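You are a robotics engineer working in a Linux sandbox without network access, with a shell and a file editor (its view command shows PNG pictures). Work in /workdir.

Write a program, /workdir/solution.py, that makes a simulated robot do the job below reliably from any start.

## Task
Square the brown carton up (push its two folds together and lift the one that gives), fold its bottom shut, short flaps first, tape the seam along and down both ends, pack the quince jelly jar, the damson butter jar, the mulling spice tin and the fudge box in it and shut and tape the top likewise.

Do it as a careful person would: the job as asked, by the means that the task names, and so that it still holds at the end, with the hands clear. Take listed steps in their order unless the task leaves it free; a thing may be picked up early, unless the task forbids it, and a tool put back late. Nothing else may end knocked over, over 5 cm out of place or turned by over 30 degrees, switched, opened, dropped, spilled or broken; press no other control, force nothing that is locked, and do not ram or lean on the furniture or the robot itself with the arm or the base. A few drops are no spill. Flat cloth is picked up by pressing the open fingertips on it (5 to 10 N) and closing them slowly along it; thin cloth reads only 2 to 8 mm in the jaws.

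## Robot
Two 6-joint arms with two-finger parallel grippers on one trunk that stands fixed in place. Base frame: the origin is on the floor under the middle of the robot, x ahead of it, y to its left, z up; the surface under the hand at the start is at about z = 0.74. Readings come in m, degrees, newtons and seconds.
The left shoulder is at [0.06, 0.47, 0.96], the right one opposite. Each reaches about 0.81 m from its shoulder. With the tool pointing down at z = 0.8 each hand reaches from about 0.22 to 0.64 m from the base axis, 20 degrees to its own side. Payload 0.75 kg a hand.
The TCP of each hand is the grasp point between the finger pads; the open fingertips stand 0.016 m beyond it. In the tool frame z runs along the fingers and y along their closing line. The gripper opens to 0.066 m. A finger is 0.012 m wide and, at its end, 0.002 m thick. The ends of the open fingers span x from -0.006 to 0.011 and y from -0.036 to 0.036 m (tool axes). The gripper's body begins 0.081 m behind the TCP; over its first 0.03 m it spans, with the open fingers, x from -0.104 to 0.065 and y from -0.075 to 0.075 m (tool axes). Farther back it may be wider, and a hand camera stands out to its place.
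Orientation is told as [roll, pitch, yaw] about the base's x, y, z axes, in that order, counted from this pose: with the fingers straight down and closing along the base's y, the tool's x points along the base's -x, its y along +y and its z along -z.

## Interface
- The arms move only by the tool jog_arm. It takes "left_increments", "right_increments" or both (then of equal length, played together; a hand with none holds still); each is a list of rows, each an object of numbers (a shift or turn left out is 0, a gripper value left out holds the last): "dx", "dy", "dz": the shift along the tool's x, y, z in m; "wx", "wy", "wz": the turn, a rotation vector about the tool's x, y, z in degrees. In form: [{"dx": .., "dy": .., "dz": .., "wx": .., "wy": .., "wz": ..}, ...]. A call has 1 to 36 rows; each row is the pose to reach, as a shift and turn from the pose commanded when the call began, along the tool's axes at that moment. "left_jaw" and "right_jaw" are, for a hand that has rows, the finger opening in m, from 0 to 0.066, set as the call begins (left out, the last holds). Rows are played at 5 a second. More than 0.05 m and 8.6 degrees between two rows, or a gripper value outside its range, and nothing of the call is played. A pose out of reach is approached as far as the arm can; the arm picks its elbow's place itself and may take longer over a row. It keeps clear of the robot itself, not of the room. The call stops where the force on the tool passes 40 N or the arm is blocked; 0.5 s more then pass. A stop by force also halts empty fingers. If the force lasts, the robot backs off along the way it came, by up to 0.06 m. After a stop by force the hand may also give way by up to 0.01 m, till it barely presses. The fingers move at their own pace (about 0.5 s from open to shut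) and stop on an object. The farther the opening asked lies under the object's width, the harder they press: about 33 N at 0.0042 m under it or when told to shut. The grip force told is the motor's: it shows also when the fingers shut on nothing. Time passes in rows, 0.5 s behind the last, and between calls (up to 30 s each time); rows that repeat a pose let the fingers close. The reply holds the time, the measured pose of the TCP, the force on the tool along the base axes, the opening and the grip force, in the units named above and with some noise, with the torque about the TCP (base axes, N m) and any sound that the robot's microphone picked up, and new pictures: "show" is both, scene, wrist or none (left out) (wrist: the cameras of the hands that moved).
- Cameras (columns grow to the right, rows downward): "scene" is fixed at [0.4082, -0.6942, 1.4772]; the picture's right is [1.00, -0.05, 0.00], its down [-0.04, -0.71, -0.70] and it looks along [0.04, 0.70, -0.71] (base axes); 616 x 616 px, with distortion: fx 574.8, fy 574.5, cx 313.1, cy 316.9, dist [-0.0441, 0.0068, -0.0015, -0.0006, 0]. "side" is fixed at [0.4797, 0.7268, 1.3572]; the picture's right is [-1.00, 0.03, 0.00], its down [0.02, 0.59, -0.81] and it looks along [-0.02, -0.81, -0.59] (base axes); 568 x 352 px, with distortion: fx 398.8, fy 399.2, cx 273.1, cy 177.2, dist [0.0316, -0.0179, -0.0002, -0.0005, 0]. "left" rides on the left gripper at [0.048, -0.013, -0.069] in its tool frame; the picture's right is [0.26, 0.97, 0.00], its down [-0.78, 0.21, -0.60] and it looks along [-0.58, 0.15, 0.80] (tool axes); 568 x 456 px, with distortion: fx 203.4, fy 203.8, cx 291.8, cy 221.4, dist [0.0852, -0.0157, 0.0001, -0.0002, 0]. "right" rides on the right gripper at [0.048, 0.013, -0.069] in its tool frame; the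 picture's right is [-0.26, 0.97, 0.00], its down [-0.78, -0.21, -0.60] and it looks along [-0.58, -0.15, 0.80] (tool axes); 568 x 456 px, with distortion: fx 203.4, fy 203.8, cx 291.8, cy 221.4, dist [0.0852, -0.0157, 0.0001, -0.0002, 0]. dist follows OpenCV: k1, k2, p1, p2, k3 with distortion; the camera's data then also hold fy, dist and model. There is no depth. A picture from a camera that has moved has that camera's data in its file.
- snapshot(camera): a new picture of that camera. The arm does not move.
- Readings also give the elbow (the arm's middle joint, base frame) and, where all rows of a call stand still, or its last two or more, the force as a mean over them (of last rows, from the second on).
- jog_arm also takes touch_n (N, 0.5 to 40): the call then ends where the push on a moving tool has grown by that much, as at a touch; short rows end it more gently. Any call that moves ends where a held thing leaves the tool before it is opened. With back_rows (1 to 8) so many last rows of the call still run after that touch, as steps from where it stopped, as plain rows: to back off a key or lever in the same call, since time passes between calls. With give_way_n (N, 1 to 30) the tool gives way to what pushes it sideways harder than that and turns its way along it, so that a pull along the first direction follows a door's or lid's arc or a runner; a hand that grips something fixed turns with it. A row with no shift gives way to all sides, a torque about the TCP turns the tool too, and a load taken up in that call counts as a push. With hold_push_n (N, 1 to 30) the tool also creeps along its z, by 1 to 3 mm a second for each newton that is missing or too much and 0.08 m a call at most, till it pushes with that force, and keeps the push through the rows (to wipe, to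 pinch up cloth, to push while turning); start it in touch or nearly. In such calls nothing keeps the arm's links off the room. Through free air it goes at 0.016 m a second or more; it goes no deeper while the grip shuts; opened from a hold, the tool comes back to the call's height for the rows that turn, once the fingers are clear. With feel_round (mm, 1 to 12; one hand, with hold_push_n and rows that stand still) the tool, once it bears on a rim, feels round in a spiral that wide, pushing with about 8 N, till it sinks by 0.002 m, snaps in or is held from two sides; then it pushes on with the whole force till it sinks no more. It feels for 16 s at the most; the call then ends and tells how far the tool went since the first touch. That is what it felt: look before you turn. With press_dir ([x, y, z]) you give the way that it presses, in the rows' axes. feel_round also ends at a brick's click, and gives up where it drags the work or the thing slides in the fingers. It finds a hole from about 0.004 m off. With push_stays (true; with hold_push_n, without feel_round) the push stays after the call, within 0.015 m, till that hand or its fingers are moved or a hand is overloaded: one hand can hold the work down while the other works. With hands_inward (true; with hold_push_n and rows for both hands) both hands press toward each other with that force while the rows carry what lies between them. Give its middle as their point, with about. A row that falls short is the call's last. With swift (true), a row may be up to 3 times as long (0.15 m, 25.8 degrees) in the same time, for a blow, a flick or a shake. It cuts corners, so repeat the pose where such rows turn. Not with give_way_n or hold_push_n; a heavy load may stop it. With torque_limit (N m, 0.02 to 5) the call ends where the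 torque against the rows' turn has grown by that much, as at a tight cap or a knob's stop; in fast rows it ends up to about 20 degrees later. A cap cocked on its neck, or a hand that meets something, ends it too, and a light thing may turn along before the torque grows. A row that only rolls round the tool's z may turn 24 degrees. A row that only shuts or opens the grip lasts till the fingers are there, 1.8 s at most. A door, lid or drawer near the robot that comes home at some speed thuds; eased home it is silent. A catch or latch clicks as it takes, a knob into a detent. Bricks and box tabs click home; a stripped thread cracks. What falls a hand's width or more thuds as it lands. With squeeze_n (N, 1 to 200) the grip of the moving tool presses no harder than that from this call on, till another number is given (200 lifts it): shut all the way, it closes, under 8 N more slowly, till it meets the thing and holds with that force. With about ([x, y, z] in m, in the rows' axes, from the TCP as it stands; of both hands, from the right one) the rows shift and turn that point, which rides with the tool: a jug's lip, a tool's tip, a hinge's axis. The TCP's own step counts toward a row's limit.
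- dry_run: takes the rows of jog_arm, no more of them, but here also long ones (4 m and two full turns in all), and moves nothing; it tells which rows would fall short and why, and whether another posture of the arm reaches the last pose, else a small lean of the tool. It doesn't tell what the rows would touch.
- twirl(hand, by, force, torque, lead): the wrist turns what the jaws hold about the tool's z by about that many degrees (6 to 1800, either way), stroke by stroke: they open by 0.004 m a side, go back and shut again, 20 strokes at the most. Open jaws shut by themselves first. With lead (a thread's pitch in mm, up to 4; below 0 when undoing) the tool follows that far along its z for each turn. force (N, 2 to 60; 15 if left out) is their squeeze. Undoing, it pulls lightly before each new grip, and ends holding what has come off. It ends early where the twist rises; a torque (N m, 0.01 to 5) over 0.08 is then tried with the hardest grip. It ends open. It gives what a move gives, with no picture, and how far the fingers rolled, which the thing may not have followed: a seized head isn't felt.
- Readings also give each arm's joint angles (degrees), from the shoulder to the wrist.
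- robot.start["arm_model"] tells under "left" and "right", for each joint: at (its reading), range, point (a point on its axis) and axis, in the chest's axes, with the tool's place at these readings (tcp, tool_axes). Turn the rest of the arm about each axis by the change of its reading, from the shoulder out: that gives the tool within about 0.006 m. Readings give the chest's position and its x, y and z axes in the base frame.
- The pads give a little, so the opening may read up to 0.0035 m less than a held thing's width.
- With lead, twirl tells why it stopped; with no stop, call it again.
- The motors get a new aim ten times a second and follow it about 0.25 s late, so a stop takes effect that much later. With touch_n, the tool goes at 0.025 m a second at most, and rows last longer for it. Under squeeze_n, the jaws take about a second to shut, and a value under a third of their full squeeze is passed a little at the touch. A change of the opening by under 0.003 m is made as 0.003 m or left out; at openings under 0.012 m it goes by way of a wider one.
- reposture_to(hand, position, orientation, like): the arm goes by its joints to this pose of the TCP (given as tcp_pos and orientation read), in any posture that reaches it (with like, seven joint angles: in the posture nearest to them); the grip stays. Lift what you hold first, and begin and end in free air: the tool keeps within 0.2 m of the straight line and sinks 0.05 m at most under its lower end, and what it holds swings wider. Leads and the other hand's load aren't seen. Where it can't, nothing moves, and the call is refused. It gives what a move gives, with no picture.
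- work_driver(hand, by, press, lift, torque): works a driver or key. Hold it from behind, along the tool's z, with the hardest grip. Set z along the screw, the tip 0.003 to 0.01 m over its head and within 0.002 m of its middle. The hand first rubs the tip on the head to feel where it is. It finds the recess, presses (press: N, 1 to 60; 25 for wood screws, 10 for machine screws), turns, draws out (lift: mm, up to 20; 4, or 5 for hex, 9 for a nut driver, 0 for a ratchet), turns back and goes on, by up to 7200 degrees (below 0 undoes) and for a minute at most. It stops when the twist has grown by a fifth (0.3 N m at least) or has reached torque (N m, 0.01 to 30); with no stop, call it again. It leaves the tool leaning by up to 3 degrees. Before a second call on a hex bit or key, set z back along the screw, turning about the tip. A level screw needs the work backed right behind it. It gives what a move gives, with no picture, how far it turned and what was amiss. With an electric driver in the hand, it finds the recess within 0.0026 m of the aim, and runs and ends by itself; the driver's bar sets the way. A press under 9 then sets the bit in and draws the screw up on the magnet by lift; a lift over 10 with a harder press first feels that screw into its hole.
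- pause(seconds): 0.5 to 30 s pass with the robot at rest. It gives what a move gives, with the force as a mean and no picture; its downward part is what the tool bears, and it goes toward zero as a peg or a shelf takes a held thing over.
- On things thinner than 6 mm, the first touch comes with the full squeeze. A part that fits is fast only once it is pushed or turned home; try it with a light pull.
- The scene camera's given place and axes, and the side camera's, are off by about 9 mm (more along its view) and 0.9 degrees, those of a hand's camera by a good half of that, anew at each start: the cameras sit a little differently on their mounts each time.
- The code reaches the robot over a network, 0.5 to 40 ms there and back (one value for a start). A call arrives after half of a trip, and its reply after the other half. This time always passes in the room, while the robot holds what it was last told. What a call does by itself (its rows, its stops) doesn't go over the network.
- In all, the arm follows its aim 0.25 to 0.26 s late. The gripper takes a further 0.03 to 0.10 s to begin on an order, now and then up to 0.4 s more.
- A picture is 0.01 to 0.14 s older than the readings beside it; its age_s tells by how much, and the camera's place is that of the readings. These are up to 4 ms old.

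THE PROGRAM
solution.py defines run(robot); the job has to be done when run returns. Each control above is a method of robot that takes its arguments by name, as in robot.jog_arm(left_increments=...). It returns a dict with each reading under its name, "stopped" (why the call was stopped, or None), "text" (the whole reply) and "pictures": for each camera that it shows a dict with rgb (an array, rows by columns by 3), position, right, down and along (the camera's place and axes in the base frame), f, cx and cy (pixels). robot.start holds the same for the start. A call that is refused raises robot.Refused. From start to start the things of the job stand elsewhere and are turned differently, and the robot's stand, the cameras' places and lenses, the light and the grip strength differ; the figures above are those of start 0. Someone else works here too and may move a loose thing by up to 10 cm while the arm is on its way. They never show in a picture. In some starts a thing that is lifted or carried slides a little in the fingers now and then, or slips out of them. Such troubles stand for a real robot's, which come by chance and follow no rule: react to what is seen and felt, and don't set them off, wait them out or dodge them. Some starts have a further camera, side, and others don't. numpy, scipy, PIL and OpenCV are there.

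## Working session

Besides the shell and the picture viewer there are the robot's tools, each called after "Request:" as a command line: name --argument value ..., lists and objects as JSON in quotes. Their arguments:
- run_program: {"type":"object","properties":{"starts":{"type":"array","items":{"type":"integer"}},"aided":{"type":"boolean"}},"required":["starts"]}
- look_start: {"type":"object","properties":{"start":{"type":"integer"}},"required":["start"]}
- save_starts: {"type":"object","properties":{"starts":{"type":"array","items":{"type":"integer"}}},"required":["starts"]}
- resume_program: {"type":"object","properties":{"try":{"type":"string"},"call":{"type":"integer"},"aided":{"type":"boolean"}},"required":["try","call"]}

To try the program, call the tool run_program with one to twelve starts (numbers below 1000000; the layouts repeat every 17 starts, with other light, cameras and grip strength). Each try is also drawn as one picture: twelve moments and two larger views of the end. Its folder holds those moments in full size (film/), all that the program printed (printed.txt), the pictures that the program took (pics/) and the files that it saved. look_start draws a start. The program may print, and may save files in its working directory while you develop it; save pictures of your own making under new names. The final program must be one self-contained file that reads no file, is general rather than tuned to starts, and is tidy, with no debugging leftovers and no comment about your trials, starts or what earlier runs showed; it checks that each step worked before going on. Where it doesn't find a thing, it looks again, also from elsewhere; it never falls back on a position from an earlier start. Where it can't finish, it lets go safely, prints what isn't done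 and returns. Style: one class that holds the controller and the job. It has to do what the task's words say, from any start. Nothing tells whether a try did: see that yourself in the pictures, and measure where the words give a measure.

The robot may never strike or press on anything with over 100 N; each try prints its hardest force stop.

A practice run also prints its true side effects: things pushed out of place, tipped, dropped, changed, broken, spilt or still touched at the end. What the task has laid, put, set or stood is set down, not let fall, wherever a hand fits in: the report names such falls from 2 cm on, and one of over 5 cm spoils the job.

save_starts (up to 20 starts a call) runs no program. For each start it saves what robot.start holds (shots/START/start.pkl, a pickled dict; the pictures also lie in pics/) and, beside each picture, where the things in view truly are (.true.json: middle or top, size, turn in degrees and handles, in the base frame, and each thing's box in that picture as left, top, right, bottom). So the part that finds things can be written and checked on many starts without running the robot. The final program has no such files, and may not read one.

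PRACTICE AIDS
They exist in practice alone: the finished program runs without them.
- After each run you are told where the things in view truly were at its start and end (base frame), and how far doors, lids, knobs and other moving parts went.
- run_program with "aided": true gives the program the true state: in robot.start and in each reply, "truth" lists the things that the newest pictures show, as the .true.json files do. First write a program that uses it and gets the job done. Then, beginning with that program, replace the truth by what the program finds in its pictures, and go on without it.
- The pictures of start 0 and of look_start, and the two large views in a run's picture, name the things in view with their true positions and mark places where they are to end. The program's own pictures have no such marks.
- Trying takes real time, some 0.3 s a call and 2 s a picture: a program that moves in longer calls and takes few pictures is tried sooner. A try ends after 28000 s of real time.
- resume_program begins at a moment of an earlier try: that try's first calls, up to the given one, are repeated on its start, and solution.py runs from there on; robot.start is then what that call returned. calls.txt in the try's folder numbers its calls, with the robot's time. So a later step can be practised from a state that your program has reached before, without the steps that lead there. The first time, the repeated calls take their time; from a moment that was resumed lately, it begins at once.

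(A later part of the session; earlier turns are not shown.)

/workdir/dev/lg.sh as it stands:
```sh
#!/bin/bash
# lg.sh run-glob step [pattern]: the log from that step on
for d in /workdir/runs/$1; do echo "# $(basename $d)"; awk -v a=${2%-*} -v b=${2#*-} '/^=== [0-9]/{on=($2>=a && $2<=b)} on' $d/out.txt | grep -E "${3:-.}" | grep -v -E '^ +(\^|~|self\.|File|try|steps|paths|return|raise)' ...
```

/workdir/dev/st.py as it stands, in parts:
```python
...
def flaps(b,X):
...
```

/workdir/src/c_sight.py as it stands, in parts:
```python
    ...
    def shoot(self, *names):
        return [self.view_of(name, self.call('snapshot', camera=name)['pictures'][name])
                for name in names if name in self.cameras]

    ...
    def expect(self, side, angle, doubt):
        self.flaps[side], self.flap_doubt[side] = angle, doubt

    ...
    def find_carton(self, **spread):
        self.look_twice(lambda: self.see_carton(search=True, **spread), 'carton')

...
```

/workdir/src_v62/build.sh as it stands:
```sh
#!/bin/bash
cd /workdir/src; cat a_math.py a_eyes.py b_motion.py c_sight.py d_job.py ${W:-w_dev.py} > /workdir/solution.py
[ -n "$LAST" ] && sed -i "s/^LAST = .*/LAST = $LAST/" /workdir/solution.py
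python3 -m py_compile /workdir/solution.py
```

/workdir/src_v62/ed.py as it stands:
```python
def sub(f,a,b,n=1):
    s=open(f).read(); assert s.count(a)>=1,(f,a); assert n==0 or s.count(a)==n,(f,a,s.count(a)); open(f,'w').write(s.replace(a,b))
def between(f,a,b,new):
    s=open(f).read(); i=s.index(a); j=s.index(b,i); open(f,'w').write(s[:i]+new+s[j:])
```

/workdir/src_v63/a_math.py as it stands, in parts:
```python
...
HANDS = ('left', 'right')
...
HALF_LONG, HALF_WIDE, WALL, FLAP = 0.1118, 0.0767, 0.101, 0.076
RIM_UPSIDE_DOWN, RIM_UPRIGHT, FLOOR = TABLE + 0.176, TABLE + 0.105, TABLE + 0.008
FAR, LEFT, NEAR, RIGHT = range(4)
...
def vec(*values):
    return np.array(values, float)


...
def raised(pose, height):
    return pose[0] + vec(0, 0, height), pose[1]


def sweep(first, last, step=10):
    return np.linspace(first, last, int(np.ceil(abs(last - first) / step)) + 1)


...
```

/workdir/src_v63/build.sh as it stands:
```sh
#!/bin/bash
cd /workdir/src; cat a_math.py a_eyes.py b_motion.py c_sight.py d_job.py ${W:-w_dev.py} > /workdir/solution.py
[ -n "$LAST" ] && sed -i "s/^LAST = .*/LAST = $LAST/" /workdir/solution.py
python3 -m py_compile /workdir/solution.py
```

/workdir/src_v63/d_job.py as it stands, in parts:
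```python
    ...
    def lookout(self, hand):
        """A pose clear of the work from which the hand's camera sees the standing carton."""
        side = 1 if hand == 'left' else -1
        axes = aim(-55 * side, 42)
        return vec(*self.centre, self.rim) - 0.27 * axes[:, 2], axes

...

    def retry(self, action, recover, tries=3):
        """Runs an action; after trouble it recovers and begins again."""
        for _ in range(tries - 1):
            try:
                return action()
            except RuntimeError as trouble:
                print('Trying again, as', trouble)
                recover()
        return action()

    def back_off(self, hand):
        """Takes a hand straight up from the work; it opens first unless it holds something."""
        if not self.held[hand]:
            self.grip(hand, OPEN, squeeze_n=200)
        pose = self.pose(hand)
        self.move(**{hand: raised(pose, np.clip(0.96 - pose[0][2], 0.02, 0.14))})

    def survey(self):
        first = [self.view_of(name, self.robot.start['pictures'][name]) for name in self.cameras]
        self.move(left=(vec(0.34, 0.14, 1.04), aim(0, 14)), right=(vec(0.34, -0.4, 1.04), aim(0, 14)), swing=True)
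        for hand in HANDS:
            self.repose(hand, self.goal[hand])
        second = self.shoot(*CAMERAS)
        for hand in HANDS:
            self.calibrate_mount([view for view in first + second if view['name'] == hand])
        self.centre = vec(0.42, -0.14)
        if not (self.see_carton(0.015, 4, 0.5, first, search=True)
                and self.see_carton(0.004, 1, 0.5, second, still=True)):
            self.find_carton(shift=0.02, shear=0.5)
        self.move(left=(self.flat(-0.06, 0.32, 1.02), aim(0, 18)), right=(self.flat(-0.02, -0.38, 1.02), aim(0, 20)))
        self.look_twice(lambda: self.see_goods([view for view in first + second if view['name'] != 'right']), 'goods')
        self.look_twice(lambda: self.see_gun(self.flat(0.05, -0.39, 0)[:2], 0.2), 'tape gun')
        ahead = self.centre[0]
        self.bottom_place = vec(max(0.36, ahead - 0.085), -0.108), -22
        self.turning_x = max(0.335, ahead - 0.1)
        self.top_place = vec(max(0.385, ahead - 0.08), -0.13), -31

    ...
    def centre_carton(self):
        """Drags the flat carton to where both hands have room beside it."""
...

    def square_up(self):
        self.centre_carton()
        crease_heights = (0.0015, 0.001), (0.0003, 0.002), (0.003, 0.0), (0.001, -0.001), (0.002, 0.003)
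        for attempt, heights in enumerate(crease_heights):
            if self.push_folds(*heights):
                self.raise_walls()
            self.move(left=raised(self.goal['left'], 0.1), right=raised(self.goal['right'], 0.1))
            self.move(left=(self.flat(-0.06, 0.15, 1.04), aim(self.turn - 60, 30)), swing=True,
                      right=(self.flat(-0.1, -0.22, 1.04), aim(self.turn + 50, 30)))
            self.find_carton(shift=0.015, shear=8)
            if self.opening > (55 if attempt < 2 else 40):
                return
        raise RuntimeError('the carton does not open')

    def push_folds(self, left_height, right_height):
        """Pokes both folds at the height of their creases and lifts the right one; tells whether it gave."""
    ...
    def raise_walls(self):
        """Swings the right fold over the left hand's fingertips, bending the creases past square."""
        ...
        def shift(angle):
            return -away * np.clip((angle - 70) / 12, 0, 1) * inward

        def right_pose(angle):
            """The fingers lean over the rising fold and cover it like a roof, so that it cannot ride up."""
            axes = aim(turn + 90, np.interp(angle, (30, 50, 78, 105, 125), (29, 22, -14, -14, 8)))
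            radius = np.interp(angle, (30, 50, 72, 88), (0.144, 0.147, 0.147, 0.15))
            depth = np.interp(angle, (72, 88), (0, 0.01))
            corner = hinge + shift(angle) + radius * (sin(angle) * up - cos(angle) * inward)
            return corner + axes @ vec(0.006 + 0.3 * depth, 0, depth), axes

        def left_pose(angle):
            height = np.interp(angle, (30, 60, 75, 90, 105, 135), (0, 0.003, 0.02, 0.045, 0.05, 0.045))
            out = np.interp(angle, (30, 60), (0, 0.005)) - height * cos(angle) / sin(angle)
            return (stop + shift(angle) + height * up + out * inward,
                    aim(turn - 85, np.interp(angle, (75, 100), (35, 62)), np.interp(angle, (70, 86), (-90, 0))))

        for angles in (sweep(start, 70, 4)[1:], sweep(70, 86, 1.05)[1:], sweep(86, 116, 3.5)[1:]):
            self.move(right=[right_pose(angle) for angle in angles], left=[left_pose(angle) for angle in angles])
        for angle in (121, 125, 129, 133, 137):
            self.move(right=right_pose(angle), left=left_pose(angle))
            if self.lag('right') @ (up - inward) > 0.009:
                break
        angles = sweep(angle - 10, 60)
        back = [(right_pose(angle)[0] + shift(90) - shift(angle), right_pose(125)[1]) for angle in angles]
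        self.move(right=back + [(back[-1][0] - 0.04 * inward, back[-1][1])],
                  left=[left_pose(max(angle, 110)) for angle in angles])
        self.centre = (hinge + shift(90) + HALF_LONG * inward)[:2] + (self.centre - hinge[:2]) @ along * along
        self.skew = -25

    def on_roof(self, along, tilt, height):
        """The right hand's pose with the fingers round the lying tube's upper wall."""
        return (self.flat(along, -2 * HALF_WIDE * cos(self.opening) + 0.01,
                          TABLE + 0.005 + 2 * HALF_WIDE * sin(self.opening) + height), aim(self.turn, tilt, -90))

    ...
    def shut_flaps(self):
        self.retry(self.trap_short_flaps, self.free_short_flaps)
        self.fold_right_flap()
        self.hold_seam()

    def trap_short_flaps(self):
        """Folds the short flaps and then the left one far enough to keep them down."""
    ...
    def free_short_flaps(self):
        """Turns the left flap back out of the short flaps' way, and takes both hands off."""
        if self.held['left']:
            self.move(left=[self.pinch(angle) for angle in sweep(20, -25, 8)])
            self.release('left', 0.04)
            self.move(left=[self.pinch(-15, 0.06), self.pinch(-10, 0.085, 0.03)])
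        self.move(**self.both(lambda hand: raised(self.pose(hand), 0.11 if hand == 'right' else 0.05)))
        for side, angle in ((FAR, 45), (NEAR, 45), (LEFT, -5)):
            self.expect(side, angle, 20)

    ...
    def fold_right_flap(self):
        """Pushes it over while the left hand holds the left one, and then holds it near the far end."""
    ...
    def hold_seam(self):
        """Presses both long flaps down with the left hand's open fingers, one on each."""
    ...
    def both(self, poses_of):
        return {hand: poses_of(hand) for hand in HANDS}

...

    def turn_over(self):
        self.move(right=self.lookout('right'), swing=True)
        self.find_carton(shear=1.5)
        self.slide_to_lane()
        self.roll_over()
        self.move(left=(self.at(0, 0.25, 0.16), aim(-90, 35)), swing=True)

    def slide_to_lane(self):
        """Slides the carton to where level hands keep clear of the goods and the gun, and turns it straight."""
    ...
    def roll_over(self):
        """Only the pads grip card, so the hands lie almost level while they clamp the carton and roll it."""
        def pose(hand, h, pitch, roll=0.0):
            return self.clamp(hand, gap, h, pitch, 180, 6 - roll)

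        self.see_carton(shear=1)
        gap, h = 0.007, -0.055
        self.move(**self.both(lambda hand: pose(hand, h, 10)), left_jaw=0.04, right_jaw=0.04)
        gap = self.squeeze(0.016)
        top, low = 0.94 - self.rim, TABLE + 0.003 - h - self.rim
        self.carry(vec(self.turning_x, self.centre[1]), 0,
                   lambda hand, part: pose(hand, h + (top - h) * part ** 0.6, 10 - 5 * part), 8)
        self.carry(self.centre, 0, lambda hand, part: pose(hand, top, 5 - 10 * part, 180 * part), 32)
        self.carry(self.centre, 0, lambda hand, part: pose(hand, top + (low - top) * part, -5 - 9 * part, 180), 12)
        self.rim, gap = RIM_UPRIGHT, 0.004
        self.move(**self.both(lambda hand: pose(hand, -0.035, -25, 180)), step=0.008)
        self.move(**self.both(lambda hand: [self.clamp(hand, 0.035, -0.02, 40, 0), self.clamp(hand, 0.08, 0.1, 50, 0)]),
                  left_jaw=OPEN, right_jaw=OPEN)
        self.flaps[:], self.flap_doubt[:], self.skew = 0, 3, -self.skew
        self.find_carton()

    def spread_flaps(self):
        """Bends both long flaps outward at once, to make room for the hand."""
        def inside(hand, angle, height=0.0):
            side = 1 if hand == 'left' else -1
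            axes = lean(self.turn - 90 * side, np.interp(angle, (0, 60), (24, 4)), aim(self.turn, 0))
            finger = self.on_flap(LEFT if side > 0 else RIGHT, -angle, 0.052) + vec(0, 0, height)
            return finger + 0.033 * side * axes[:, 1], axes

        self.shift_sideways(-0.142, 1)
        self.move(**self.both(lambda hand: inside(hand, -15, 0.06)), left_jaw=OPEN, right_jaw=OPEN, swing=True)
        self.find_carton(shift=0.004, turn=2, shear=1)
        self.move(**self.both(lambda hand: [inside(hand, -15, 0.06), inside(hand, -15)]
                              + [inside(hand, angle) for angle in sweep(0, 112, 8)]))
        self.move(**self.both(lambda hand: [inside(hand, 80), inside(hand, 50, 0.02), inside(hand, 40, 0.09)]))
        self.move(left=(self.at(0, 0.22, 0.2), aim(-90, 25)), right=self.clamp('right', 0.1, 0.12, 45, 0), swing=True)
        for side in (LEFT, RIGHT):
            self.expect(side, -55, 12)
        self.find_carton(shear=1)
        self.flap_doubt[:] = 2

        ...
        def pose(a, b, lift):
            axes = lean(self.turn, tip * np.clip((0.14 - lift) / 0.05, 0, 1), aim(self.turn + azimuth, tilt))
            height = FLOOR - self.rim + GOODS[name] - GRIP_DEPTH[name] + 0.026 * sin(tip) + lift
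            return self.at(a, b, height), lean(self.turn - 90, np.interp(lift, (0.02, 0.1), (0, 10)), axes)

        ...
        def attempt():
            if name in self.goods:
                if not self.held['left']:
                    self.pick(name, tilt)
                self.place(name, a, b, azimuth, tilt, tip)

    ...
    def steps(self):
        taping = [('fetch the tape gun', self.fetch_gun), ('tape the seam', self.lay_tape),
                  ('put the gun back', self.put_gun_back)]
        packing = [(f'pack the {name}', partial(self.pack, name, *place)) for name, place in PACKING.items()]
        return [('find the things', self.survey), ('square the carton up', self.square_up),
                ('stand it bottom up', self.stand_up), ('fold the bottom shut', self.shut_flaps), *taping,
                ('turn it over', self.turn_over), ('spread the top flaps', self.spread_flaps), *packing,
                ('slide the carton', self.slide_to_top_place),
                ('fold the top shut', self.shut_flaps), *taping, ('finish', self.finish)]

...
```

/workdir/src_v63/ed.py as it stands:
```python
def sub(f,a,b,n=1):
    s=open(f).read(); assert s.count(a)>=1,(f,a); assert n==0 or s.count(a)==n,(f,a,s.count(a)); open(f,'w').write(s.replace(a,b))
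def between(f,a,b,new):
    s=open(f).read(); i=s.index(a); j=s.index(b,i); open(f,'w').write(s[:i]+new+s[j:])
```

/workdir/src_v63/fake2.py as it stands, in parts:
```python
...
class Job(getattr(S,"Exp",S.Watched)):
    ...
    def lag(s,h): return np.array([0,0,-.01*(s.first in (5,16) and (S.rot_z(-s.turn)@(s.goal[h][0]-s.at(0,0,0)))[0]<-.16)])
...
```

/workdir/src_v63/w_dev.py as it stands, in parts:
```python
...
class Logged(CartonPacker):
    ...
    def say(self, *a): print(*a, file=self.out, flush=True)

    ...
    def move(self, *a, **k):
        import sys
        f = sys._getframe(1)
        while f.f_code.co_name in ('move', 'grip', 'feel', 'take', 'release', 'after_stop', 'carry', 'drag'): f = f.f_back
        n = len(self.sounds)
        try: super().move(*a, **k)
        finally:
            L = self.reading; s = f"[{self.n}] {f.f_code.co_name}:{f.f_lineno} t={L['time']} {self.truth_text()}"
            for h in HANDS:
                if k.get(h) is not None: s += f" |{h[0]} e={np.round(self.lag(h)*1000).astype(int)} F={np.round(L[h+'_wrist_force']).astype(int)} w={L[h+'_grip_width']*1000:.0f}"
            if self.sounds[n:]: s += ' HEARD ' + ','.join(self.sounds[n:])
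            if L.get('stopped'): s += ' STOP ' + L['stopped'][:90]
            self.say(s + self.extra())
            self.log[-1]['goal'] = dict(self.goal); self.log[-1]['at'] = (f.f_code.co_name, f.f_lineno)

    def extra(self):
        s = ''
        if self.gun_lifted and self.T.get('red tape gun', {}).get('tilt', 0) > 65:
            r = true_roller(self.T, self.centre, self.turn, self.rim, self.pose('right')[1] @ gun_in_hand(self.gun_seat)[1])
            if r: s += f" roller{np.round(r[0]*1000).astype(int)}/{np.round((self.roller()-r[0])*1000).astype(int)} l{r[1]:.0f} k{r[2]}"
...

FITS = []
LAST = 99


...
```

```bash
cd /workdir/dev; W=220 ./lg.sh "06[27]_start*" 1 "raise_walls" | sed -E 's/raise_walls:[0-9]+ //; s/\|l e=[^|]*//; s/ w=0//' | cut -c1-75 | head -90
```

```text
# 062_start119
[50] C(436,-137,745) y-93 t2 th75 |r e=[4 -5 6] F=[-9 -10 4]
[51] C(431,-141,758) y-91 t9 th99 |r e=[2 0 8] F=[-9 -8 10]
[52] C(437,-148,742) y-92 t0 th124 |r e=[1 -1 1] F=[12 10 0]
[53] C(439,-148,742) y-93 t0 th129 |r e=[2 -2 1] F=[12 10 -1]
[54] C(440,-147,744) y-93 t1 th134 |r e=[2 -3 1] F=[12 6 0]
[55] C(444,-142,744) y-93 t1 th135 |r e=[4 -5 5] F=[-9 -14 6]
[56] C(443,-156,742) y-94 t0 th61 |r e=[2 2 1] F=[10 4 -1]
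# 062_start120
[34] C(420,-140,744) y-87 t1 th71 |r e=[2 -4 2] F=[-11 -10 1]
[35] C(418,-143,742) y-86 t0 th87 |r e=[2 -2 6] F=[-11 -10 5]
[36] C(422,-145,742) y-85 t0 th120 |r e=[1 2 5] F=[11 11 4]
[37] C(423,-147,742) y-85 t0 th126 |r e=[1 2 4] F=[12 9 2]
[38] C(424,-147,742) y-85 t0 th130 |r e=[2 0 4] F=[11 9 1]
[39] C(424,-147,743) y-86 t1 th134 |r e=[3 -1 4] F=[-12 -10 3]
[40] C(424,-144,742) y-85 t0 th135 |r e=[6 -3 9] F=[-8 -12 10]
[41] C(418,-153,742) y-88 t0 th64 |r e=[1 1 -1] F=[13 3 -3]
# 062_start121
[48] C(436,-158,743) y-94 t1 th73 |r e=[3 -4 5] F=[-9 -9 4]
[49] C(429,-194,757) y-93 t8 th95 |r e=[3 -2 8] F=[-10 -9 8]
[50] C(430,-202,742) y-92 t0 th122 |r e=[1 1 4] F=[10 8 1]
[51] C(431,-203,742) y-92 t0 th128 |r e=[0 1 3] F=[10 7 1]
[52] C(431,-203,742) y-92 t0 th132 |r e=[1 -1 3] F=[11 6 1]
[53] C(431,-201,743) y-92 t1 th135 |r e=[4 -3 4] F=[-8 -11 7]
[54] C(432,-196,742) y-92 t0 th135 |r e=[7 -4 10] F=[-8 -12 13]
[55] C(428,-210,742) y-95 t0 th64 |r e=[1 1 2] F=[10 2 -2]
# 062_start122
[48] C(403,-144,744) y-90 t1 th72 |r e=[1 -4 1] F=[-10 -9 1]
[49] C(400,-190,758) y-88 t9 th94 |r e=[2 -2 4] F=[-10 -9 7]
[50] C(404,-192,742) y-87 t0 th119 |r e=[0 3 5] F=[8 8 3]
[51] C(404,-194,742) y-87 t0 th125 |r e=[0 2 4] F=[9 9 1]
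[52] C(404,-196,742) y-88 t0 th130 |r e=[-1 1 3] F=[6 4 2]
[53] C(405,-196,743) y-88 t1 th135 |r e=[2 0 2] F=[-8 -10 4]
[54] C(404,-191,742) y-88 t0 th135 |r e=[6 -1 7] F=[-7 -12 12]
[55] C(404,-185,742) y-88 t0 th135 |r e=[10 -1 14] F=[-7 -14 18]
[56] C(399,-205,742) y-90 t0 th65 |r e=[0 1 0] F=[12 1 -4]
# 062_start123
[46] C(396,-50,744) y-86 t1 th70 |r e=[4 -5 3] F=[-10 -13 1]
[47] C(397,-96,759) y-85 t9 th94 |r e=[4 -3 8] F=[-9 -12 7]
[48] C(400,-101,742) y-85 t0 th120 |r e=[1 4 7] F=[12 14 5]
[49] C(401,-102,742) y-85 t0 th126 |r e=[1 3 7] F=[11 10 4]
[50] C(401,-104,742) y-85 t0 th131 |r e=[1 3 5] F=[12 13 2]
[51] C(402,-104,743) y-85 t1 th135 |r e=[2 0 6] F=[-10 -14 7]
[52] C(402,-99,742) y-85 t0 th135 |r e=[7 -2 12] F=[-8 -15 13]
[53] C(396,-120,742) y-87 t0 th62 |r e=[0 1 0] F=[16 5 -2]
# 062_start125
[46] C(397,-138,745) y-88 t1 th70 |r e=[3 -4 2] F=[-9 -10 3]
[47] C(396,-167,758) y-87 t9 th92 |r e=[4 -4 7] F=[-9 -11 7]
[48] C(397,-172,742) y-86 t0 th119 |r e=[1 4 7] F=[9 11 6]
[49] C(397,-172,742) y-86 t0 th125 |r e=[0 4 7] F=[8 8 3]
[50] C(397,-172,742) y-86 t0 th128 |r e=[0 2 8] F=[5 5 3]
[51] C(397,-175,743) y-86 t1 th135 |r e=[2 2 4] F=[-9 -10 5]
[52] C(397,-172,742) y-86 t0 th135 |r e=[7 -1 10] F=[-6 -12 13]
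[53] C(392,-184,742) y-88 t0 th65 |r e=[0 2 2] F=[9 1 -1]
# 062_start127
[48] C(421,-164,743) y-87 t1 th71 |r e=[2 -3 3] F=[-9 -8 0]
[49] C(419,-203,757) y-85 t8 th92 |r e=[4 -3 6] F=[-10 -9 7]
[50] C(421,-204,742) y-85 t0 th118 |r e=[0 5 9] F=[7 9 8]
[51] C(422,-205,742) y-84 t0 th123 |r e=[1 3 10] F=[5 4 4]
[52] C(422,-205,742) y-84 t0 th127 |r e=[0 2 10] F=[1 3 7]
[53] C(423,-211,742) y-84 t0 th134 |r e=[0 2 4] F=[-9 -7 6]
[54] C(426,-208,742) y-84 t0 th135 |r e=[5 -1 9] F=[-8 -10 13]
[55] C(419,-222,742) y-86 t0 th64 |r e=[0 1 5] F=[3 0 1]
# 062_start129
[46] C(401,-200,742) y-91 t0 th71 |r e=[1 -3 1] F=[-10 -8 0]
[47] C(402,-250,742) y-91 t0 th83 |r e=[2 -4 4] F=[-11 -10 6]
[48] C(402,-250,742) y-91 t0 th116 |r e=[3 2 8] F=[11 8 7]
[49] C(402,-250,742) y-91 t0 th122 |r e=[3 3 8] F=[9 8 7]
[50] C(401,-255,742) y-92 t0 th128 |r e=[2 3 5] F=[2 4 9]
[51] C(401,-259,742) y-92 t0 th133 |r e=[2 1 3] F=[-6 -5 5]
[52] C(401,-258,742) y-92 t0 th135 |r e=[3 -1 6] F=[-8 -10 10]
[53] C(401,-252,742) y-92 t0 th135 |r e=[8 -3 13] F=[-8 -14 18]
[54] C(400,-266,742) y-92 t0 th63 |r e=[-1 2 -1] F=[-9 2 0]
# 062_start130
[48] C(432,16,746) y-88 t2 th73 |r e=[4 -4 2] F=[-11 -15 0]
[49] C(428,-50,759) y-87 t9 th95 |r e=[3 -2 6] F=[-12 -14 3]
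[50] C(433,-54,742) y-87 t0 th120 |r e=[1 1 5] F=[12 15 3]
[51] C(434,-57,742) y-87 t0 th126 |r e=[1 1 3] F=[14 14 1]
[52] C(434,-57,742) y-87 t0 th130 |r e=[2 -1 3] F=[11 13 1]
[53] C(434,-56,744) y-88 t1 th135 |r e=[2 -2 3] F=[-10 -14 5]
[54] C(434,-51,743) y-88 t1 th135 |r e=[8 -3 9] F=[-9 -17 8]
[55] C(427,-63,742) y-90 t0 th63 |r e=[1 1 1] F=[12 7 -1]
# 062_start131
[46] C(403,-163,745) y-88 t2 th72 |r e=[2 -3 2] F=[-10 -8 1]
[47] C(401,-207,758) y-86 t8 th92 |r e=[2 -2 6] F=[-11 -9 7]
[48] C(405,-209,742) y-85 t0 th118 |r e=[1 5 9] F=[7 8 7]
[49] C(406,-211,742) y-85 t0 th124 |r e=[2 4 8] F=[6 7 4]
[50] C(407,-211,742) y-85 t0 th128 |r e=[2 2 9] F=[2 1 7]
[51] C(407,-215,743) y-85 t0 th135 |r e=[1 2 4] F=[-10 -6 4]
[52] C(410,-212,742) y-85 t0 th135 |r e=[4 0 9] F=[-11 -11 13]
```

```bash
cd /workdir/src; grep "^===" ../runs/067_start207/out.txt; cp d_job.py /tmp/d_job_keep.py; python3 - <<'EOF'
from ed import *
sub('d_job.py',"""        self.move(right=back + [(back[-1][0] - 0.04 * inward, back[-1][1])],
                  left=[left_pose(max(angle, 110)) for angle in angles])
""","""        for k, (pose, angle) in enumerate(zip(back + [(back[-1][0] - 0.02 * k * inward, back[-1][1]) for k in (1, 2)], [*angles, 60, 60])):
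            self.move(right=pose, left=left_pose(max(angle, 110)))
            self.say('   ', round(angle), np.round(self.pose('right')[0] * 1000), self.T.get('back wall', {}).get('centre'))
            if k in (0, 4, 6, 7): self.shoot('scene', 'side', 'right')
""")
EOF
LAST=1 bash build.sh
```

```text
=== 0 find the things call=0 t=0.0 W=0
=== 1 square the carton up call=13 t=12.7 W=55
=== FAILED in work
```

Request:
resume_program --try "067_start207" --call 14 --aided true

```text
start 207: the program crashed; ended at 19 s after 0 calls; force stops 0; side effects: none; picture: runs/068_start207/film.png
truly, at the start (base frame, m): brown carton middle [0.37, -0.19, 0.742], turned -90.0 degrees; quince jelly jar middle [0.373, 0.185, 0.784], turned 82.0 degrees; brown carton inside top [0.325, -0.19, 0.818], turned -90.0 degrees; damson butter jar middle [0.395, 0.272, 0.784], turned 82.0 degrees; mulling spice tin middle [0.47, 0.161, 0.773], turned 68.0 degrees; fudge box middle [0.492, 0.248, 0.766], turned 79.0 degrees; brown carton left wall middle [0.37, -0.155, 0.748], turned to 2.0 degrees (shut 90.0, open 0.0); brown carton left top flap middle [0.455, -0.155, 0.748], turned to 0.0 degrees (shut 90.0, open 0.0); brown carton left bottom flap middle [0.285, -0.155, 0.748], turned to 0.0 degrees (shut 90.0, open 0.0); brown carton front top flap middle [0.459, -0.19, 0.742], turned to 0.0 degrees (shut 90.0, open 0.0); brown carton front bottom flap middle [0.281, -0.19, 0.742], turned to 0.0 degrees (shut 90.0, open 0.0); brown carton back wall middle [0.37, -0.34, 0.751], turned to 178.0 degrees (shut 90.0, open 0.0); brown carton back top flap middle [0.459, -0.34, 0.751], turned to 0.0 degrees (shut 90.0, open 0.0); brown carton back bottom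 flap middle [0.281, -0.34, 0.751], turned to 0.0 degrees (shut 90.0, open 0.0); brown carton right wall middle [0.37, -0.375, 0.744], turned to 2.0 degrees (shut 90.0, open 0.0); brown carton right top flap middle [0.455, -0.375, 0.744], turned to -0.0 degrees (shut 90.0, open 0.0)
truly, at the end (base frame, m): brown carton middle [0.37, -0.19, 0.742], turned -90.0 degrees; quince jelly jar middle [0.373, 0.185, 0.784], turned 82.0 degrees; brown carton inside top [0.325, -0.19, 0.818], turned -90.0 degrees; damson butter jar middle [0.395, 0.272, 0.784], turned 82.0 degrees; mulling spice tin middle [0.47, 0.161, 0.773], turned 68.0 degrees; fudge box middle [0.492, 0.248, 0.766], turned 79.0 degrees; brown carton back wall middle [0.37, -0.34, 0.751], turned to 178.0 degrees (shut 90.0, open 0.0); brown carton back top flap middle [0.459, -0.34, 0.751], turned to 0.0 degrees (shut 90.0, open 0.0); brown carton right wall middle [0.37, -0.375, 0.744], turned to 2.0 degrees (shut 90.0, open 0.0); brown carton left wall middle [0.37, -0.155, 0.748], turned to 2.0 degrees (shut 90.0, open 0.0); brown carton back bottom flap middle [0.281, -0.34, 0.751], turned to 0.0 degrees (shut 90.0, open 0.0); brown carton front top flap middle [0.459, -0.19, 0.742], turned to 0.0 degrees (shut 90.0, open 0.0); brown carton front bottom flap middle [0.281, -0.19, 0.742], turned to 0.0 degrees (shut 90.0, open 0.0); brown carton right top flap middle [0.455, -0.375, 0.744], turned to -0.0 degrees (shut 90.0, open 0.0); brown carton left top flap middle [0.455, -0.155, 0.748], turned to 0.0 degrees (shut 90.0, open 0.0); brown carton right bottom flap middle [0.285, -0.375, 0.744], turned to -0.0 degrees (shut 90.0, open 0.0)
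truly, parts that move: brown carton left wall turns from 90 (shut) to 0 (open) degrees: 2 at the start, 2 to 2 on the way, 2 at the end; brown carton left top flap turns from 90 (shut) to 0 (open) degrees: 0 at the start, 0 to 0 on the way, 0 at the end; brown carton left bottom flap turns from 90 (shut) to 0 (open) degrees: 0 at the start, 0 to 0 on the way, 0 at the end; brown carton front top flap turns from 90 (shut) to 0 (open) degrees: 0 at the start, 0 to 0 on the way, 0 at the end; brown carton front bottom flap turns from 90 (shut) to 0 (open) degrees: 0 at the start, 0 to 0 on the way, 0 at the end; brown carton back wall turns from 90 (shut) to 0 (open) degrees: 178 at the start, 178 to 178 on the way, 178 at the end; brown carton back top flap turns from 90 (shut) to 0 (open) degrees: 0 at the start, 0 to 0 on the way, 0 at the end; brown carton back bottom flap turns from 90 (shut) to 0 (open) degrees: 0 at the start, 0 to 0 on the way, 0 at the end
no state for (18.7, 0.3066, 0.1296, 1.0361, 0.3775, -0.2677, 0.8485)
```

Request:
resume_program --try "067_start207" --call 13 --aided true

```text
start 207: the program ran to its end; ended at 78 s after 65 calls; force stops 0; side effects: none; picture: runs/069_start207/film.png
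truly, at the start (base frame, m): brown carton middle [0.37, -0.19, 0.742], turned -90.0 degrees; quince jelly jar middle [0.373, 0.185, 0.784], turned 82.0 degrees; brown carton inside top [0.325, -0.19, 0.818], turned -90.0 degrees; damson butter jar middle [0.395, 0.272, 0.784], turned 82.0 degrees; mulling spice tin middle [0.47, 0.161, 0.773], turned 68.0 degrees; fudge box middle [0.492, 0.248, 0.766], turned 79.0 degrees; brown carton left wall middle [0.37, -0.155, 0.748], turned to 2.0 degrees (shut 90.0, open 0.0); brown carton left top flap middle [0.455, -0.155, 0.748], turned to 0.0 degrees (shut 90.0, open 0.0); brown carton left bottom flap middle [0.285, -0.155, 0.748], turned to 0.0 degrees (shut 90.0, open 0.0); brown carton front top flap middle [0.459, -0.19, 0.742], turned to 0.0 degrees (shut 90.0, open 0.0); brown carton front bottom flap middle [0.281, -0.19, 0.742], turned to 0.0 degrees (shut 90.0, open 0.0); brown carton back wall middle [0.37, -0.34, 0.751], turned to 178.0 degrees (shut 90.0, open 0.0); brown carton back top flap middle [0.459, -0.34, 0.751], turned to 0.0 degrees (shut 90.0, open 0.0); brown carton back bottom flap middle [0.281, -0.34, 0.751], turned to 0.0 degrees (shut 90.0, open 0.0); brown carton right wall middle [0.37, -0.375, 0.744], turned to 2.0 degrees (shut 90.0, open 0.0); brown carton right top flap middle [0.455, -0.375, 0.744], turned to -0.0 degrees (shut 90.0, open 0.0)
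truly, at the end (base frame, m): brown carton middle [0.405, -0.209, 0.742], turned -87.0 degrees; quince jelly jar middle [0.373, 0.185, 0.784], turned 82.0 degrees; damson butter jar middle [0.395, 0.272, 0.784], turned 82.0 degrees; mulling spice tin middle [0.47, 0.161, 0.773], turned 68.0 degrees; fudge box middle [0.492, 0.248, 0.766], turned 79.0 degrees; brown carton back bottom flap middle [0.32, -0.282, 0.879], turned to 0.1 degrees (shut 90.0, open 0.0); brown carton back wall middle [0.409, -0.277, 0.879], turned to 117.0 degrees (shut 90.0, open 0.0); brown carton right bottom flap middle [0.328, -0.359, 0.81], turned to -0.0 degrees (shut 90.0, open 0.0); brown carton left bottom flap middle [0.316, -0.136, 0.811], turned to 0.0 degrees (shut 90.0, open 0.0); brown carton left wall middle [0.401, -0.131, 0.811], turned to 63.0 degrees (shut 90.0, open 0.0); brown carton right wall middle [0.413, -0.354, 0.81], turned to 63.0 degrees (shut 90.0, open 0.0); brown carton back top flap middle [0.498, -0.272, 0.879], turned to 0.1 degrees (shut 90.0, open 0.0); brown carton left top flap middle [0.485, -0.127, 0.811], turned to 0.0 degrees (shut 90.0, open 0.0); brown carton right top flap middle [0.498, -0.35, 0.81], turned to -0.0 degrees (shut 90.0, open 0.0); brown carton front bottom flap middle [0.316, -0.214, 0.742], turned to 0.3 degrees (shut 90.0, open 0.0); red tape gun middle [0.424, -0.631, 0.769], turned -7.0 degrees
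truly, parts that move: brown carton left wall turns from 90 (shut) to 0 (open) degrees: 2 at the start, 2 to 128.8 on the way, 63 at the end; brown carton left top flap turns from 90 (shut) to 0 (open) degrees: 0 at the start, 0 to 0 on the way, 0 at the end; brown carton left bottom flap turns from 90 (shut) to 0 (open) degrees: 0 at the start, 0 to 0 on the way, 0 at the end; brown carton front top flap turns from 90 (shut) to 0 (open) degrees: 0 at the start, 0 to 0 on the way, 0 at the end; brown carton front bottom flap turns from 90 (shut) to 0 (open) degrees: 0 at the start, 0 to 0.3 on the way, 0.3 at the end; brown carton back wall turns from 90 (shut) to 0 (open) degrees: 178 at the start, 51.2 to 178 on the way, 117 at the end; brown carton back top flap turns from 90 (shut) to 0 (open) degrees: 0 at the start, 0 to 0.1 on the way, 0.1 at the end; brown carton back bottom flap turns from 90 (shut) to 0 (open) degrees: 0 at the start, 0 to 0.1 on the way, 0.1 at the end
```

```bash
cd /workdir/dev; ls ../runs | tail -2; tail -34 ../runs/069_start207/out.txt | cut -c1-200
```

```text
068_start207
069_start207
[40] push_folds:1067 t=48.2 C(400,-143,742) y-91 t0 th2 |r e=[2 0 0] F=[ 8 -3 -6] w=0
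[41] push_folds:1067 t=48.9 C(400,-143,742) y-90 t0 th2 |r e=[ 4 -6  0] F=[  9 -11  -5] w=0
[42] push_folds:1067 t=49.7 C(402,-142,742) y-90 t0 th2 |r e=[  5 -11   0] F=[  9 -15  -6] w=0
[43] push_folds:1067 t=50.4 C(403,-141,742) y-89 t0 th2 |r e=[  7 -16  -1] F=[  9 -22  -4] w=0
[44] push_folds:1067 t=51.2 C(404,-140,742) y-89 t0 th2 |r e=[  8 -21   0] F=[ 10 -26  -5] w=0
[45] push_folds:1067 t=51.9 C(407,-138,742) y-89 t0 th2 |r e=[ 11 -25  -1] F=[  9 -31  -3] w=0
[46] push_folds:1080 t=55.1 C(408,-137,742) y-89 t0 th31 |r e=[  8 -11   2] F=[  3 -12  -3] w=0
[47] raise_walls:1113 t=57.8 C(405,-135,745) y-87 t2 th69 |l e=[  0   9 -11] F=[  1   4 -11] w=0 |r e=[ 3 -5  2] F=[ -9 -10   3] w=0
[48] raise_walls:1113 t=61.6 C(406,-183,758) y-87 t8 th90 |l e=[ 1  5 -9] F=[ 12 -14 -12] w=0 |r e=[ 3 -4  8] F=[ -9 -10  12] w=0
[49] raise_walls:1113 t=64.0 C(410,-189,742) y-85 t0 th119 |l e=[-1  1 -3] F=[ 10 -13 -10] w=0 |r e=[ 3  6 10] F=[ 7 10  8] w=0
[50] raise_walls:1115 t=64.7 C(410,-196,742) y-85 t0 th126 |l e=[-1  0 -3] F=[  9 -13 -10] w=0 |r e=[2 2 7] F=[8 7 3] w=0
[51] raise_walls:1115 t=65.4 C(412,-194,742) y-85 t0 th129 |l e=[-1  0 -2] F=[ 10 -11 -11] w=0 |r e=[ 3  1 10] F=[1 2 6] w=0
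[52] raise_walls:1121 t=66.4 C(409,-209,742) y-85 t0 th125 |l e=[1 0 1] F=[-10  12   7] w=0 |r e=[1 3 1] F=[11  8 -2] w=0
    115 [ 383. -238.  868.] [0.402, -0.122, 0.868]
[56] raise_walls:1121 t=67.4 C(407,-216,742) y-85 t0 th118 |l e=[-1  1  0] F=[-9 11  7] w=0 |r e=[1 2 1] F=[10  6  0] w=0
    106 [ 382. -263.  879.] [0.4, -0.146, 0.878]
[57] raise_walls:1121 t=68.1 C(407,-216,742) y-85 t0 th108 |l e=[-1  1  0] F=[-8 11  6] w=0 |r e=[3 3 5] F=[11  7  4] w=0
    97 [ 383. -286.  888.] [0.402, -0.169, 0.888]
[58] raise_walls:1121 t=68.9 C(407,-216,742) y-85 t0 th99 |l e=[-1  1  0] F=[-8 13  7] w=0 |r e=[5 4 9] F=[11  5  7] w=0
    88 [ 385. -309.  893.] [0.404, -0.192, 0.894]
[59] raise_walls:1121 t=69.6 C(407,-216,742) y-85 t0 th91 |l e=[-1  0  0] F=[-8 11  7] w=0 |r e=[ 7  3 10] F=[10  3  9] w=0
    78 [ 387. -330.  894.] [0.406, -0.213, 0.895]
[63] raise_walls:1121 t=70.6 C(407,-216,742) y-85 t0 th82 |l e=[-1  0  0] F=[-8 10  6] w=0 |r e=[ 9  0 13] F=[ 9  0 16] w=0
    69 [ 389. -353.  892.] [0.408, -0.236, 0.894]
[64] raise_walls:1121 t=71.3 C(407,-216,742) y-85 t0 th72 |l e=[0 0 0] F=[-6 10  7] w=0 |r e=[12 -5 17] F=[ 0 -8 32] w=0
    60 [ 391. -379.  885.] [0.411, -0.262, 0.888]
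[68] raise_walls:1121 t=72.5 C(405,-209,742) y-87 t0 th64 |l e=[-1  0  0] F=[-6  9  5] w=0 |r e=[ 4 -1  9] F=[1 0 4] w=0
    60 [ 384. -395.  877.] [0.409, -0.276, 0.88]
[72] raise_walls:1121 t=73.5 C(405,-209,742) y-87 t0 th63 |l e=[0 0 0] F=[-6  8  5] w=0 |r e=[ 3 -1  5] F=[4 0 2] w=0
    60 [ 382. -415.  873.] [0.409, -0.277, 0.879]
[73] square_up:1038 t=74.8 C(405,-209,742) y-87 t0 th63 |l e=[-1  1 -5] F=[ 2  0 -7] w=0 |r e=[ 0 -3 -1] F=[ 3  0 -7] w=0
[74] square_up:1039 t=77.6 C(405,-209,742) y-87 t0 th63 |l e=[-1  1 -6] F=[ 0  1 -8] w=0 |r e=[-1 -1 -2] F=[10  2  2] w=0
   see#6 ag[59 91 73 41] 5.7s [ 403 -207] A3 sk-28 ERR[-2  2  0 -1]
=== END 77.6
```

```bash
cd /workdir/src; cp /tmp/d_job_keep.py d_job.py; python3 - <<'EOF'
from ed import *
f='d_job.py'
between(f,"        for angles in (sweep(start, 70, 4)[1:]","    def on_roof",'''        def spring_back(angle):
            """Notes where the tube will lie when it is let go from this angle."""
            self.centre = (hinge + shift(angle) + HALF_LONG * inward)[:2] + (self.centre - hinge[:2]) @ along * along
            self.skew = max(angle - 68, 3) - 90

        for angles in (sweep(start, 70, 4)[1:], sweep(70, 86, 1.05)[1:], sweep(86, 116, 3.5)[1:]):
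            self.move(right=[right_pose(angle) for angle in angles], left=[left_pose(angle) for angle in angles])
            spring_back(angles[-1])
        for angle in (121, 125, 129, 133, 137):
            self.move(right=right_pose(angle), left=left_pose(angle))
            if self.lag('right') @ (up - inward) > 0.009:
                break
        spring_back(133)
        angles, axes = sweep(angle - 10, 88), right_pose(125)[1]
        back = [(right_pose(angle)[0], axes) for angle in angles]
        self.move(right=back + [(back[-1][0] - 0.105 * inward + 0.003 * up, axes)],
                  left=[left_pose(max(angle, 110)) for angle in angles])

''')
sub(f,"""            if self.push_folds(*heights):
                self.raise_walls()
            self.move(left=raised(self.goal['left'], 0.1), right=raised(self.goal['right'], 0.1))
""","""            self.attempt(lambda: self.push_folds(*heights) and self.raise_walls())
            self.move(left=raised(self.goal['left'], 0.1), right=raised(self.goal['right'], 0.1))
""")
between(f,"    def retry(self","    def back_off",'''    def attempt(self, action):
        """Runs an action and tells whether it went through."""
        try:
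            action()
        except RuntimeError as trouble:
            print('Trying again, as', trouble)
            return False
        return True

    def retry(self, action, recover, tries=3):
        """Runs an action; after trouble it recovers and begins again."""
        for _ in range(tries - 1):
            if self.attempt(action):
                return
            recover()
        action()

''')
sub(f,'''    def survey(self):''','''    def stand_back(self):
        """Takes both hands off the standing carton and finds it afresh."""
        for hand in HANDS:
            self.back_off(hand)
        self.move(**self.both(lambda hand: raised(self.goal[hand], max(self.rim + 0.12 - self.goal[hand][0][2], 0))))
        self.move(**self.both(self.lookout), swing=True)
        self.find_carton(shift=0.02, turn=8, shear=2)

    def survey(self):''')
sub(f,"""        self.centre_carton()
""","""        self.retry(self.centre_carton, self.leave_flat_carton)
""")
sub(f,'''    def square_up(self):''','''    def leave_flat_carton(self):
        self.back_off('right')
        self.find_carton(shift=0.02, shear=0.5)

    def square_up(self):''')
sub(f,"""        self.retry(self.trap_short_flaps, self.free_short_flaps)
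        self.fold_right_flap()
        self.hold_seam()
""","""        def fold_all():
            self.trap_short_flaps()
            self.fold_right_flap()
            self.hold_seam()

        self.retry(fold_all, self.free_short_flaps, 4)
""")
sub(f,"""        for side, angle in ((FAR, 45), (NEAR, 45), (LEFT, -5)):
""","""        for side, angle in ((FAR, 45), (NEAR, 45), (LEFT, -5), (RIGHT, min(self.flaps[RIGHT], 20))):
""")
sub(f,"""        self.move(**self.both(lambda hand: [inside(hand, -15, 0.06), inside(hand, -15)]
""","""        for side in (LEFT, RIGHT):
            self.expect(side, -30, 25)
        self.move(**self.both(lambda hand: [inside(hand, -15, 0.06), inside(hand, -15)]
""")
sub(f,"""        taping = [('fetch the tape gun', self.fetch_gun)""","""        def patient(step):
            return partial(self.retry, step, self.stand_back)

        taping = [('fetch the tape gun', self.fetch_gun)""")
sub(f,"""                ('turn it over', self.turn_over), ('spread the top flaps', self.spread_flaps), *packing,
                ('slide the carton', self.slide_to_top_place),
""","""                ('turn it over', patient(self.turn_over)), ('spread the top flaps', patient(self.spread_flaps)),
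                *packing, ('slide the carton', patient(self.slide_to_top_place)),
""")
sub(f,"""    def turn_over(self):
        self.move(right=self.lookout('right'), swing=True)
        self.find_carton(shear=1.5)
        self.slide_to_lane()
        self.roll_over()
""","""    def turn_over(self):
        if self.rim == RIM_UPSIDE_DOWN:
            self.move(right=self.lookout('right'), swing=True)
            self.find_carton(shear=1.5)
            self.slide_to_lane()
            self.roll_over()
""")
sub(f,"""        self.rim, gap = RIM_UPRIGHT, 0.004
""","""        self.rim, self.skew, self.flaps[:], self.flap_doubt[:], gap = RIM_UPRIGHT, -self.skew, 0, 3, 0.004
""")
sub(f,"""        self.flaps[:], self.flap_doubt[:], self.skew = 0, 3, -self.skew
""","")
sub('w_dev.py',"""    def retry(self, action, recover, tries=3):
        def noted():
            import sys
            self.say('   RETRY', sys.exc_info()[1]); recover()
        return super().retry(action, noted, tries)
""","""    def attempt(self, action):
        def noted():
            try: action()
            except RuntimeError as e: self.say('   RETRY', e); raise
        return super().attempt(noted)
""")
EOF
grep -n "def attempt" *.py; sed -n '/def pack/,/def after_tow/p' d_job.py; LAST=99 bash build.sh; python3 fake2.py 0 3 6 2>&1 | tail -12
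```

```text
c_sight.py:184:        def attempt(fit, widen, centre):
d_job.py:30:    def attempt(self, action):
d_job.py:764:        def attempt():
w_dev.py:207:    def attempt(self, action):
    def pack(self, name, a, b, azimuth, tilt, tip=0.0):
        """Sets a thing down at a, b, the fingers tilted toward an azimuth and tipped toward the far wall."""
        def attempt():
            if name in self.goods:
                if not self.held['left']:
                    self.pick(name, tilt)
                self.place(name, a, b, azimuth, tilt, tip)

        self.retry(attempt, lambda: self.back_off('left'), 4)

    def after_tow(self, way):
9 pick 1660 left platform : 6:9
9 take 600 left platform : 6:9
10 pick 1660 left quince jar : 3:9
10 take 600 left quince jar : 3:9
14 fold_right_flap 1311 right fast joint : 0:-25 3:-23 6:-23
14 fold_right_flap 1311 right platform : 0:19 3:14 6:14
14 fold_right_flap 1314 right platform : 3:19 6:19
14 fold_short_flaps 1260 left platform : 0:13 3:13 6:13
14 fold_short_flaps 1270 hands : 0:15 3:15 6:15
14 trap_short_flaps 1226 hands : 0:20 3:19 6:19
16 hold_beside_seam 1494 hands : 0:29
16 lift_gun 1448 left fast joint : 0:-21 3:-20 6:-20
```

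```bash
cd /workdir/src; python3 - <<'EOF'
from ed import *
f='d_job.py'
between(f,"    def stand_back(self):","    def survey",'''    def way_off(self, hand):
        """A hand's way off the standing carton: back along its fingers and up over the flaps."""
        point, axes = self.pose(hand)
        point = point - 0.02 * axes[:, 2]
        return [(point, axes), (vec(*point[:2], max(point[2], self.rim + 0.11)), axes)]

    def stand_back(self):
        """Takes both hands off the standing carton and finds it afresh."""
        self.move(**self.both(self.way_off))
        self.move(**self.both(self.lookout), swing=True)
        self.find_carton(shift=0.02, turn=8, shear=2)

''')
sub(f,"""        self.move(**self.both(lambda hand: raised(self.pose(hand), 0.11 if hand == 'right' else 0.05)))
""","""        self.move(**self.both(self.way_off))
""")
sub(f,"        def attempt():\n            if name in self.goods:","        def pick_and_place():\n            if name in self.goods:")
sub(f,"self.retry(attempt, lambda: self.back_off('left'), 4)","self.retry(pick_and_place, lambda: self.back_off('left'), 4)")
EOF
sed -n 1,60p fake2.py
```

```text
"offline reach and clearance check of solution.py with an ideal robot"
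import sys,os,json,pickle,importlib.util,numpy as np
sys.path.insert(0,'/workdir/dev'); import geo
from scipy.spatial import cKDTree
sp=importlib.util.spec_from_file_location('sol','/workdir/solution.py'); S=importlib.util.module_from_spec(sp); sp.loader.exec_module(S)
from scipy.spatial.transform import Rotation as Rot
np.set_printoptions(precision=3,suppress=True,linewidth=200)
GUN={0:(.543,-.572,-13),1:(.472,-.578,21),4:(.427,-.459,17)}
try: GUN.update({int(k):v for k,v in json.load(open('/workdir/src/guns.json')).items()})
except FileNotFoundError: pass
class Fake:
    def __init__(s,k):
        s.start=pickle.load(open(f'/workdir/shots/{k}/start.pkl','rb'))
    def snapshot(s,camera): return {'pictures':{camera:{}}}
class Job(getattr(S,"Exp",S.Watched)):
    def setup(s,k):
        s.k=k; s.warn={}; T={}
        for c in ('scene','side','left','right'):
            try:
                for t in json.load(open(f'/workdir/shots/{k}/pics/000_{c}.true.json'))['things']: T[t['name']]=t
            except FileNotFoundError: pass
        s.T0=T; s.w={h:.066 for h in S.HANDS}; s.t=0; s.cx=T['brown carton']['centre'][0]; s.opened=False
    def flag(s,what,v):
        f=sys._getframe(1)
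        while f.f_code.co_name in ('move','carry','drag','grip','feel','commands','flag','plan','<dictcomp>'): f=f.f_back
        key=(s.first,f.f_code.co_name,f.f_lineno,what); s.warn[key]=min(s.warn.get(key,1e9),round(v))
    def pose(s,h):
        if not hasattr(s,'goal'): return s.read_pose(h)
        return (s.goal[h][0]+[0,.012,0],s.goal[h][1]) if h=='right' and s.first==1 and s.goal[h][0][2]>.8 else s.goal[h]
    def lag(s,h): return np.array([0,0,-.01*(s.first in (5,16) and (S.rot_z(-s.turn)@(s.goal[h][0]-s.at(0,0,0)))[0]<-.16)])
    def read_joints(s,h): return s.joints[h] if hasattr(s,'joints') else super().read_joints(h)
    def width(s,h): return {2:.003,3:.003,8:.003,14:.003,4:.022,15:.022}.get(s.first,.052)
    def feel(s,steps,tries):
        n=1
        s.move(**{h:(s.goal[h][0]+(2 if s.first==1 else 4)*d,s.goal[h][1]) for h,d in steps.items()}); s.t+=2.5; return True
    def squeeze(s,lag): s.t+=3; return -.01
    def call(s,control,**a):
        s.n+=1; s.log.append({})
        if control=='jog_arm':
            for h in S.HANDS:
                if h+'_jaw' in a: s.w[h]=a[h+'_jaw']
                if h+'_increments' in a:
                    r=np.array([[0]*6]+[list(x.values()) for x in a[h+'_increments']]); n=len(r)-1
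                    assert np.linalg.norm(np.diff(r[:,:3],axis=0),axis=1).max()<.05,'row too long '+str(np.linalg.norm(np.diff(r[:,:3],axis=0),axis=1))+str(s.joints[h])
                    R=Rot.from_rotvec(r[:,3:],degrees=True); assert np.degrees((R[:-1].inv()*R[1:]).magnitude()).max()<8.6,'row turns too far'
            s.t+=n*.2+.55
            if s.first in (5,16) and 'right_increments' in a:
                r=s.roller(); f=sys._getframe(1)
                while f.f_code.co_name=='move': f=f.f_back
                s.rips=0 if f.f_code.co_name=='lift_gun' else s.rips+(abs(r[0])<.107 and r[2]<.02 and (r[0]>0 or r[2]<-.04 or f.f_code.co_name=='press_near_wall' or -.025<r[2]<-.019))+3*(f.f_code.co_name=='tape_seam')
        if control=='reposture_to': s.t+=2.5
        s.reading['time']=round(s.t,1); return {}
    def reach(s,h,pose,near):
        q=S.inverse(h,pose,near)
        if q is None:
            import lib0
            raise RuntimeError(f'{h} {pose[0]} z{pose[1][:,2]} q={lib0.ik(h,pose[0]-.016*pose[1][:,2],pose[1],near)}')
        return q
    def commands(s,h,path):
        r=super().commands(h,path); Q=np.array([s.joints[h]]+[c[1] for c in r]); s.cur=getattr(s,'cur',{}); s.cur[h]=path
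```

```bash
cd /workdir/src; python3 - <<'EOF'
from ed import *
sub('w_dev.py',"""            self.log[-1]['goal'] = dict(self.goal); self.log[-1]['at'] = (f.f_code.co_name, f.f_lineno)
""","""            self.log[-1]['goal'] = dict(self.goal); self.log[-1]['at'] = (f.f_code.co_name, f.f_lineno)
        key = self.first, f.f_code.co_name
        if key in FAULTS:
            FAULTS[key] -= 1
            if FAULTS[key] == 0: raise RuntimeError('injected')
""")
sub('w_dev.py',"FITS = []\n","FITS = []\nFAULTS = {}\n")
EOF
bash build.sh; sed -i "s/^FAULTS = .*/FAULTS = {(1,'raise_walls'):2,(3,'fold_right_flap'):3,(7,'slide_to_lane'):5,(8,'spread_flaps'):2,(13,'slide_to_top_place'):3,(14,'hold_seam'):3}/" ../solution.py
```

```text
(no output)
```

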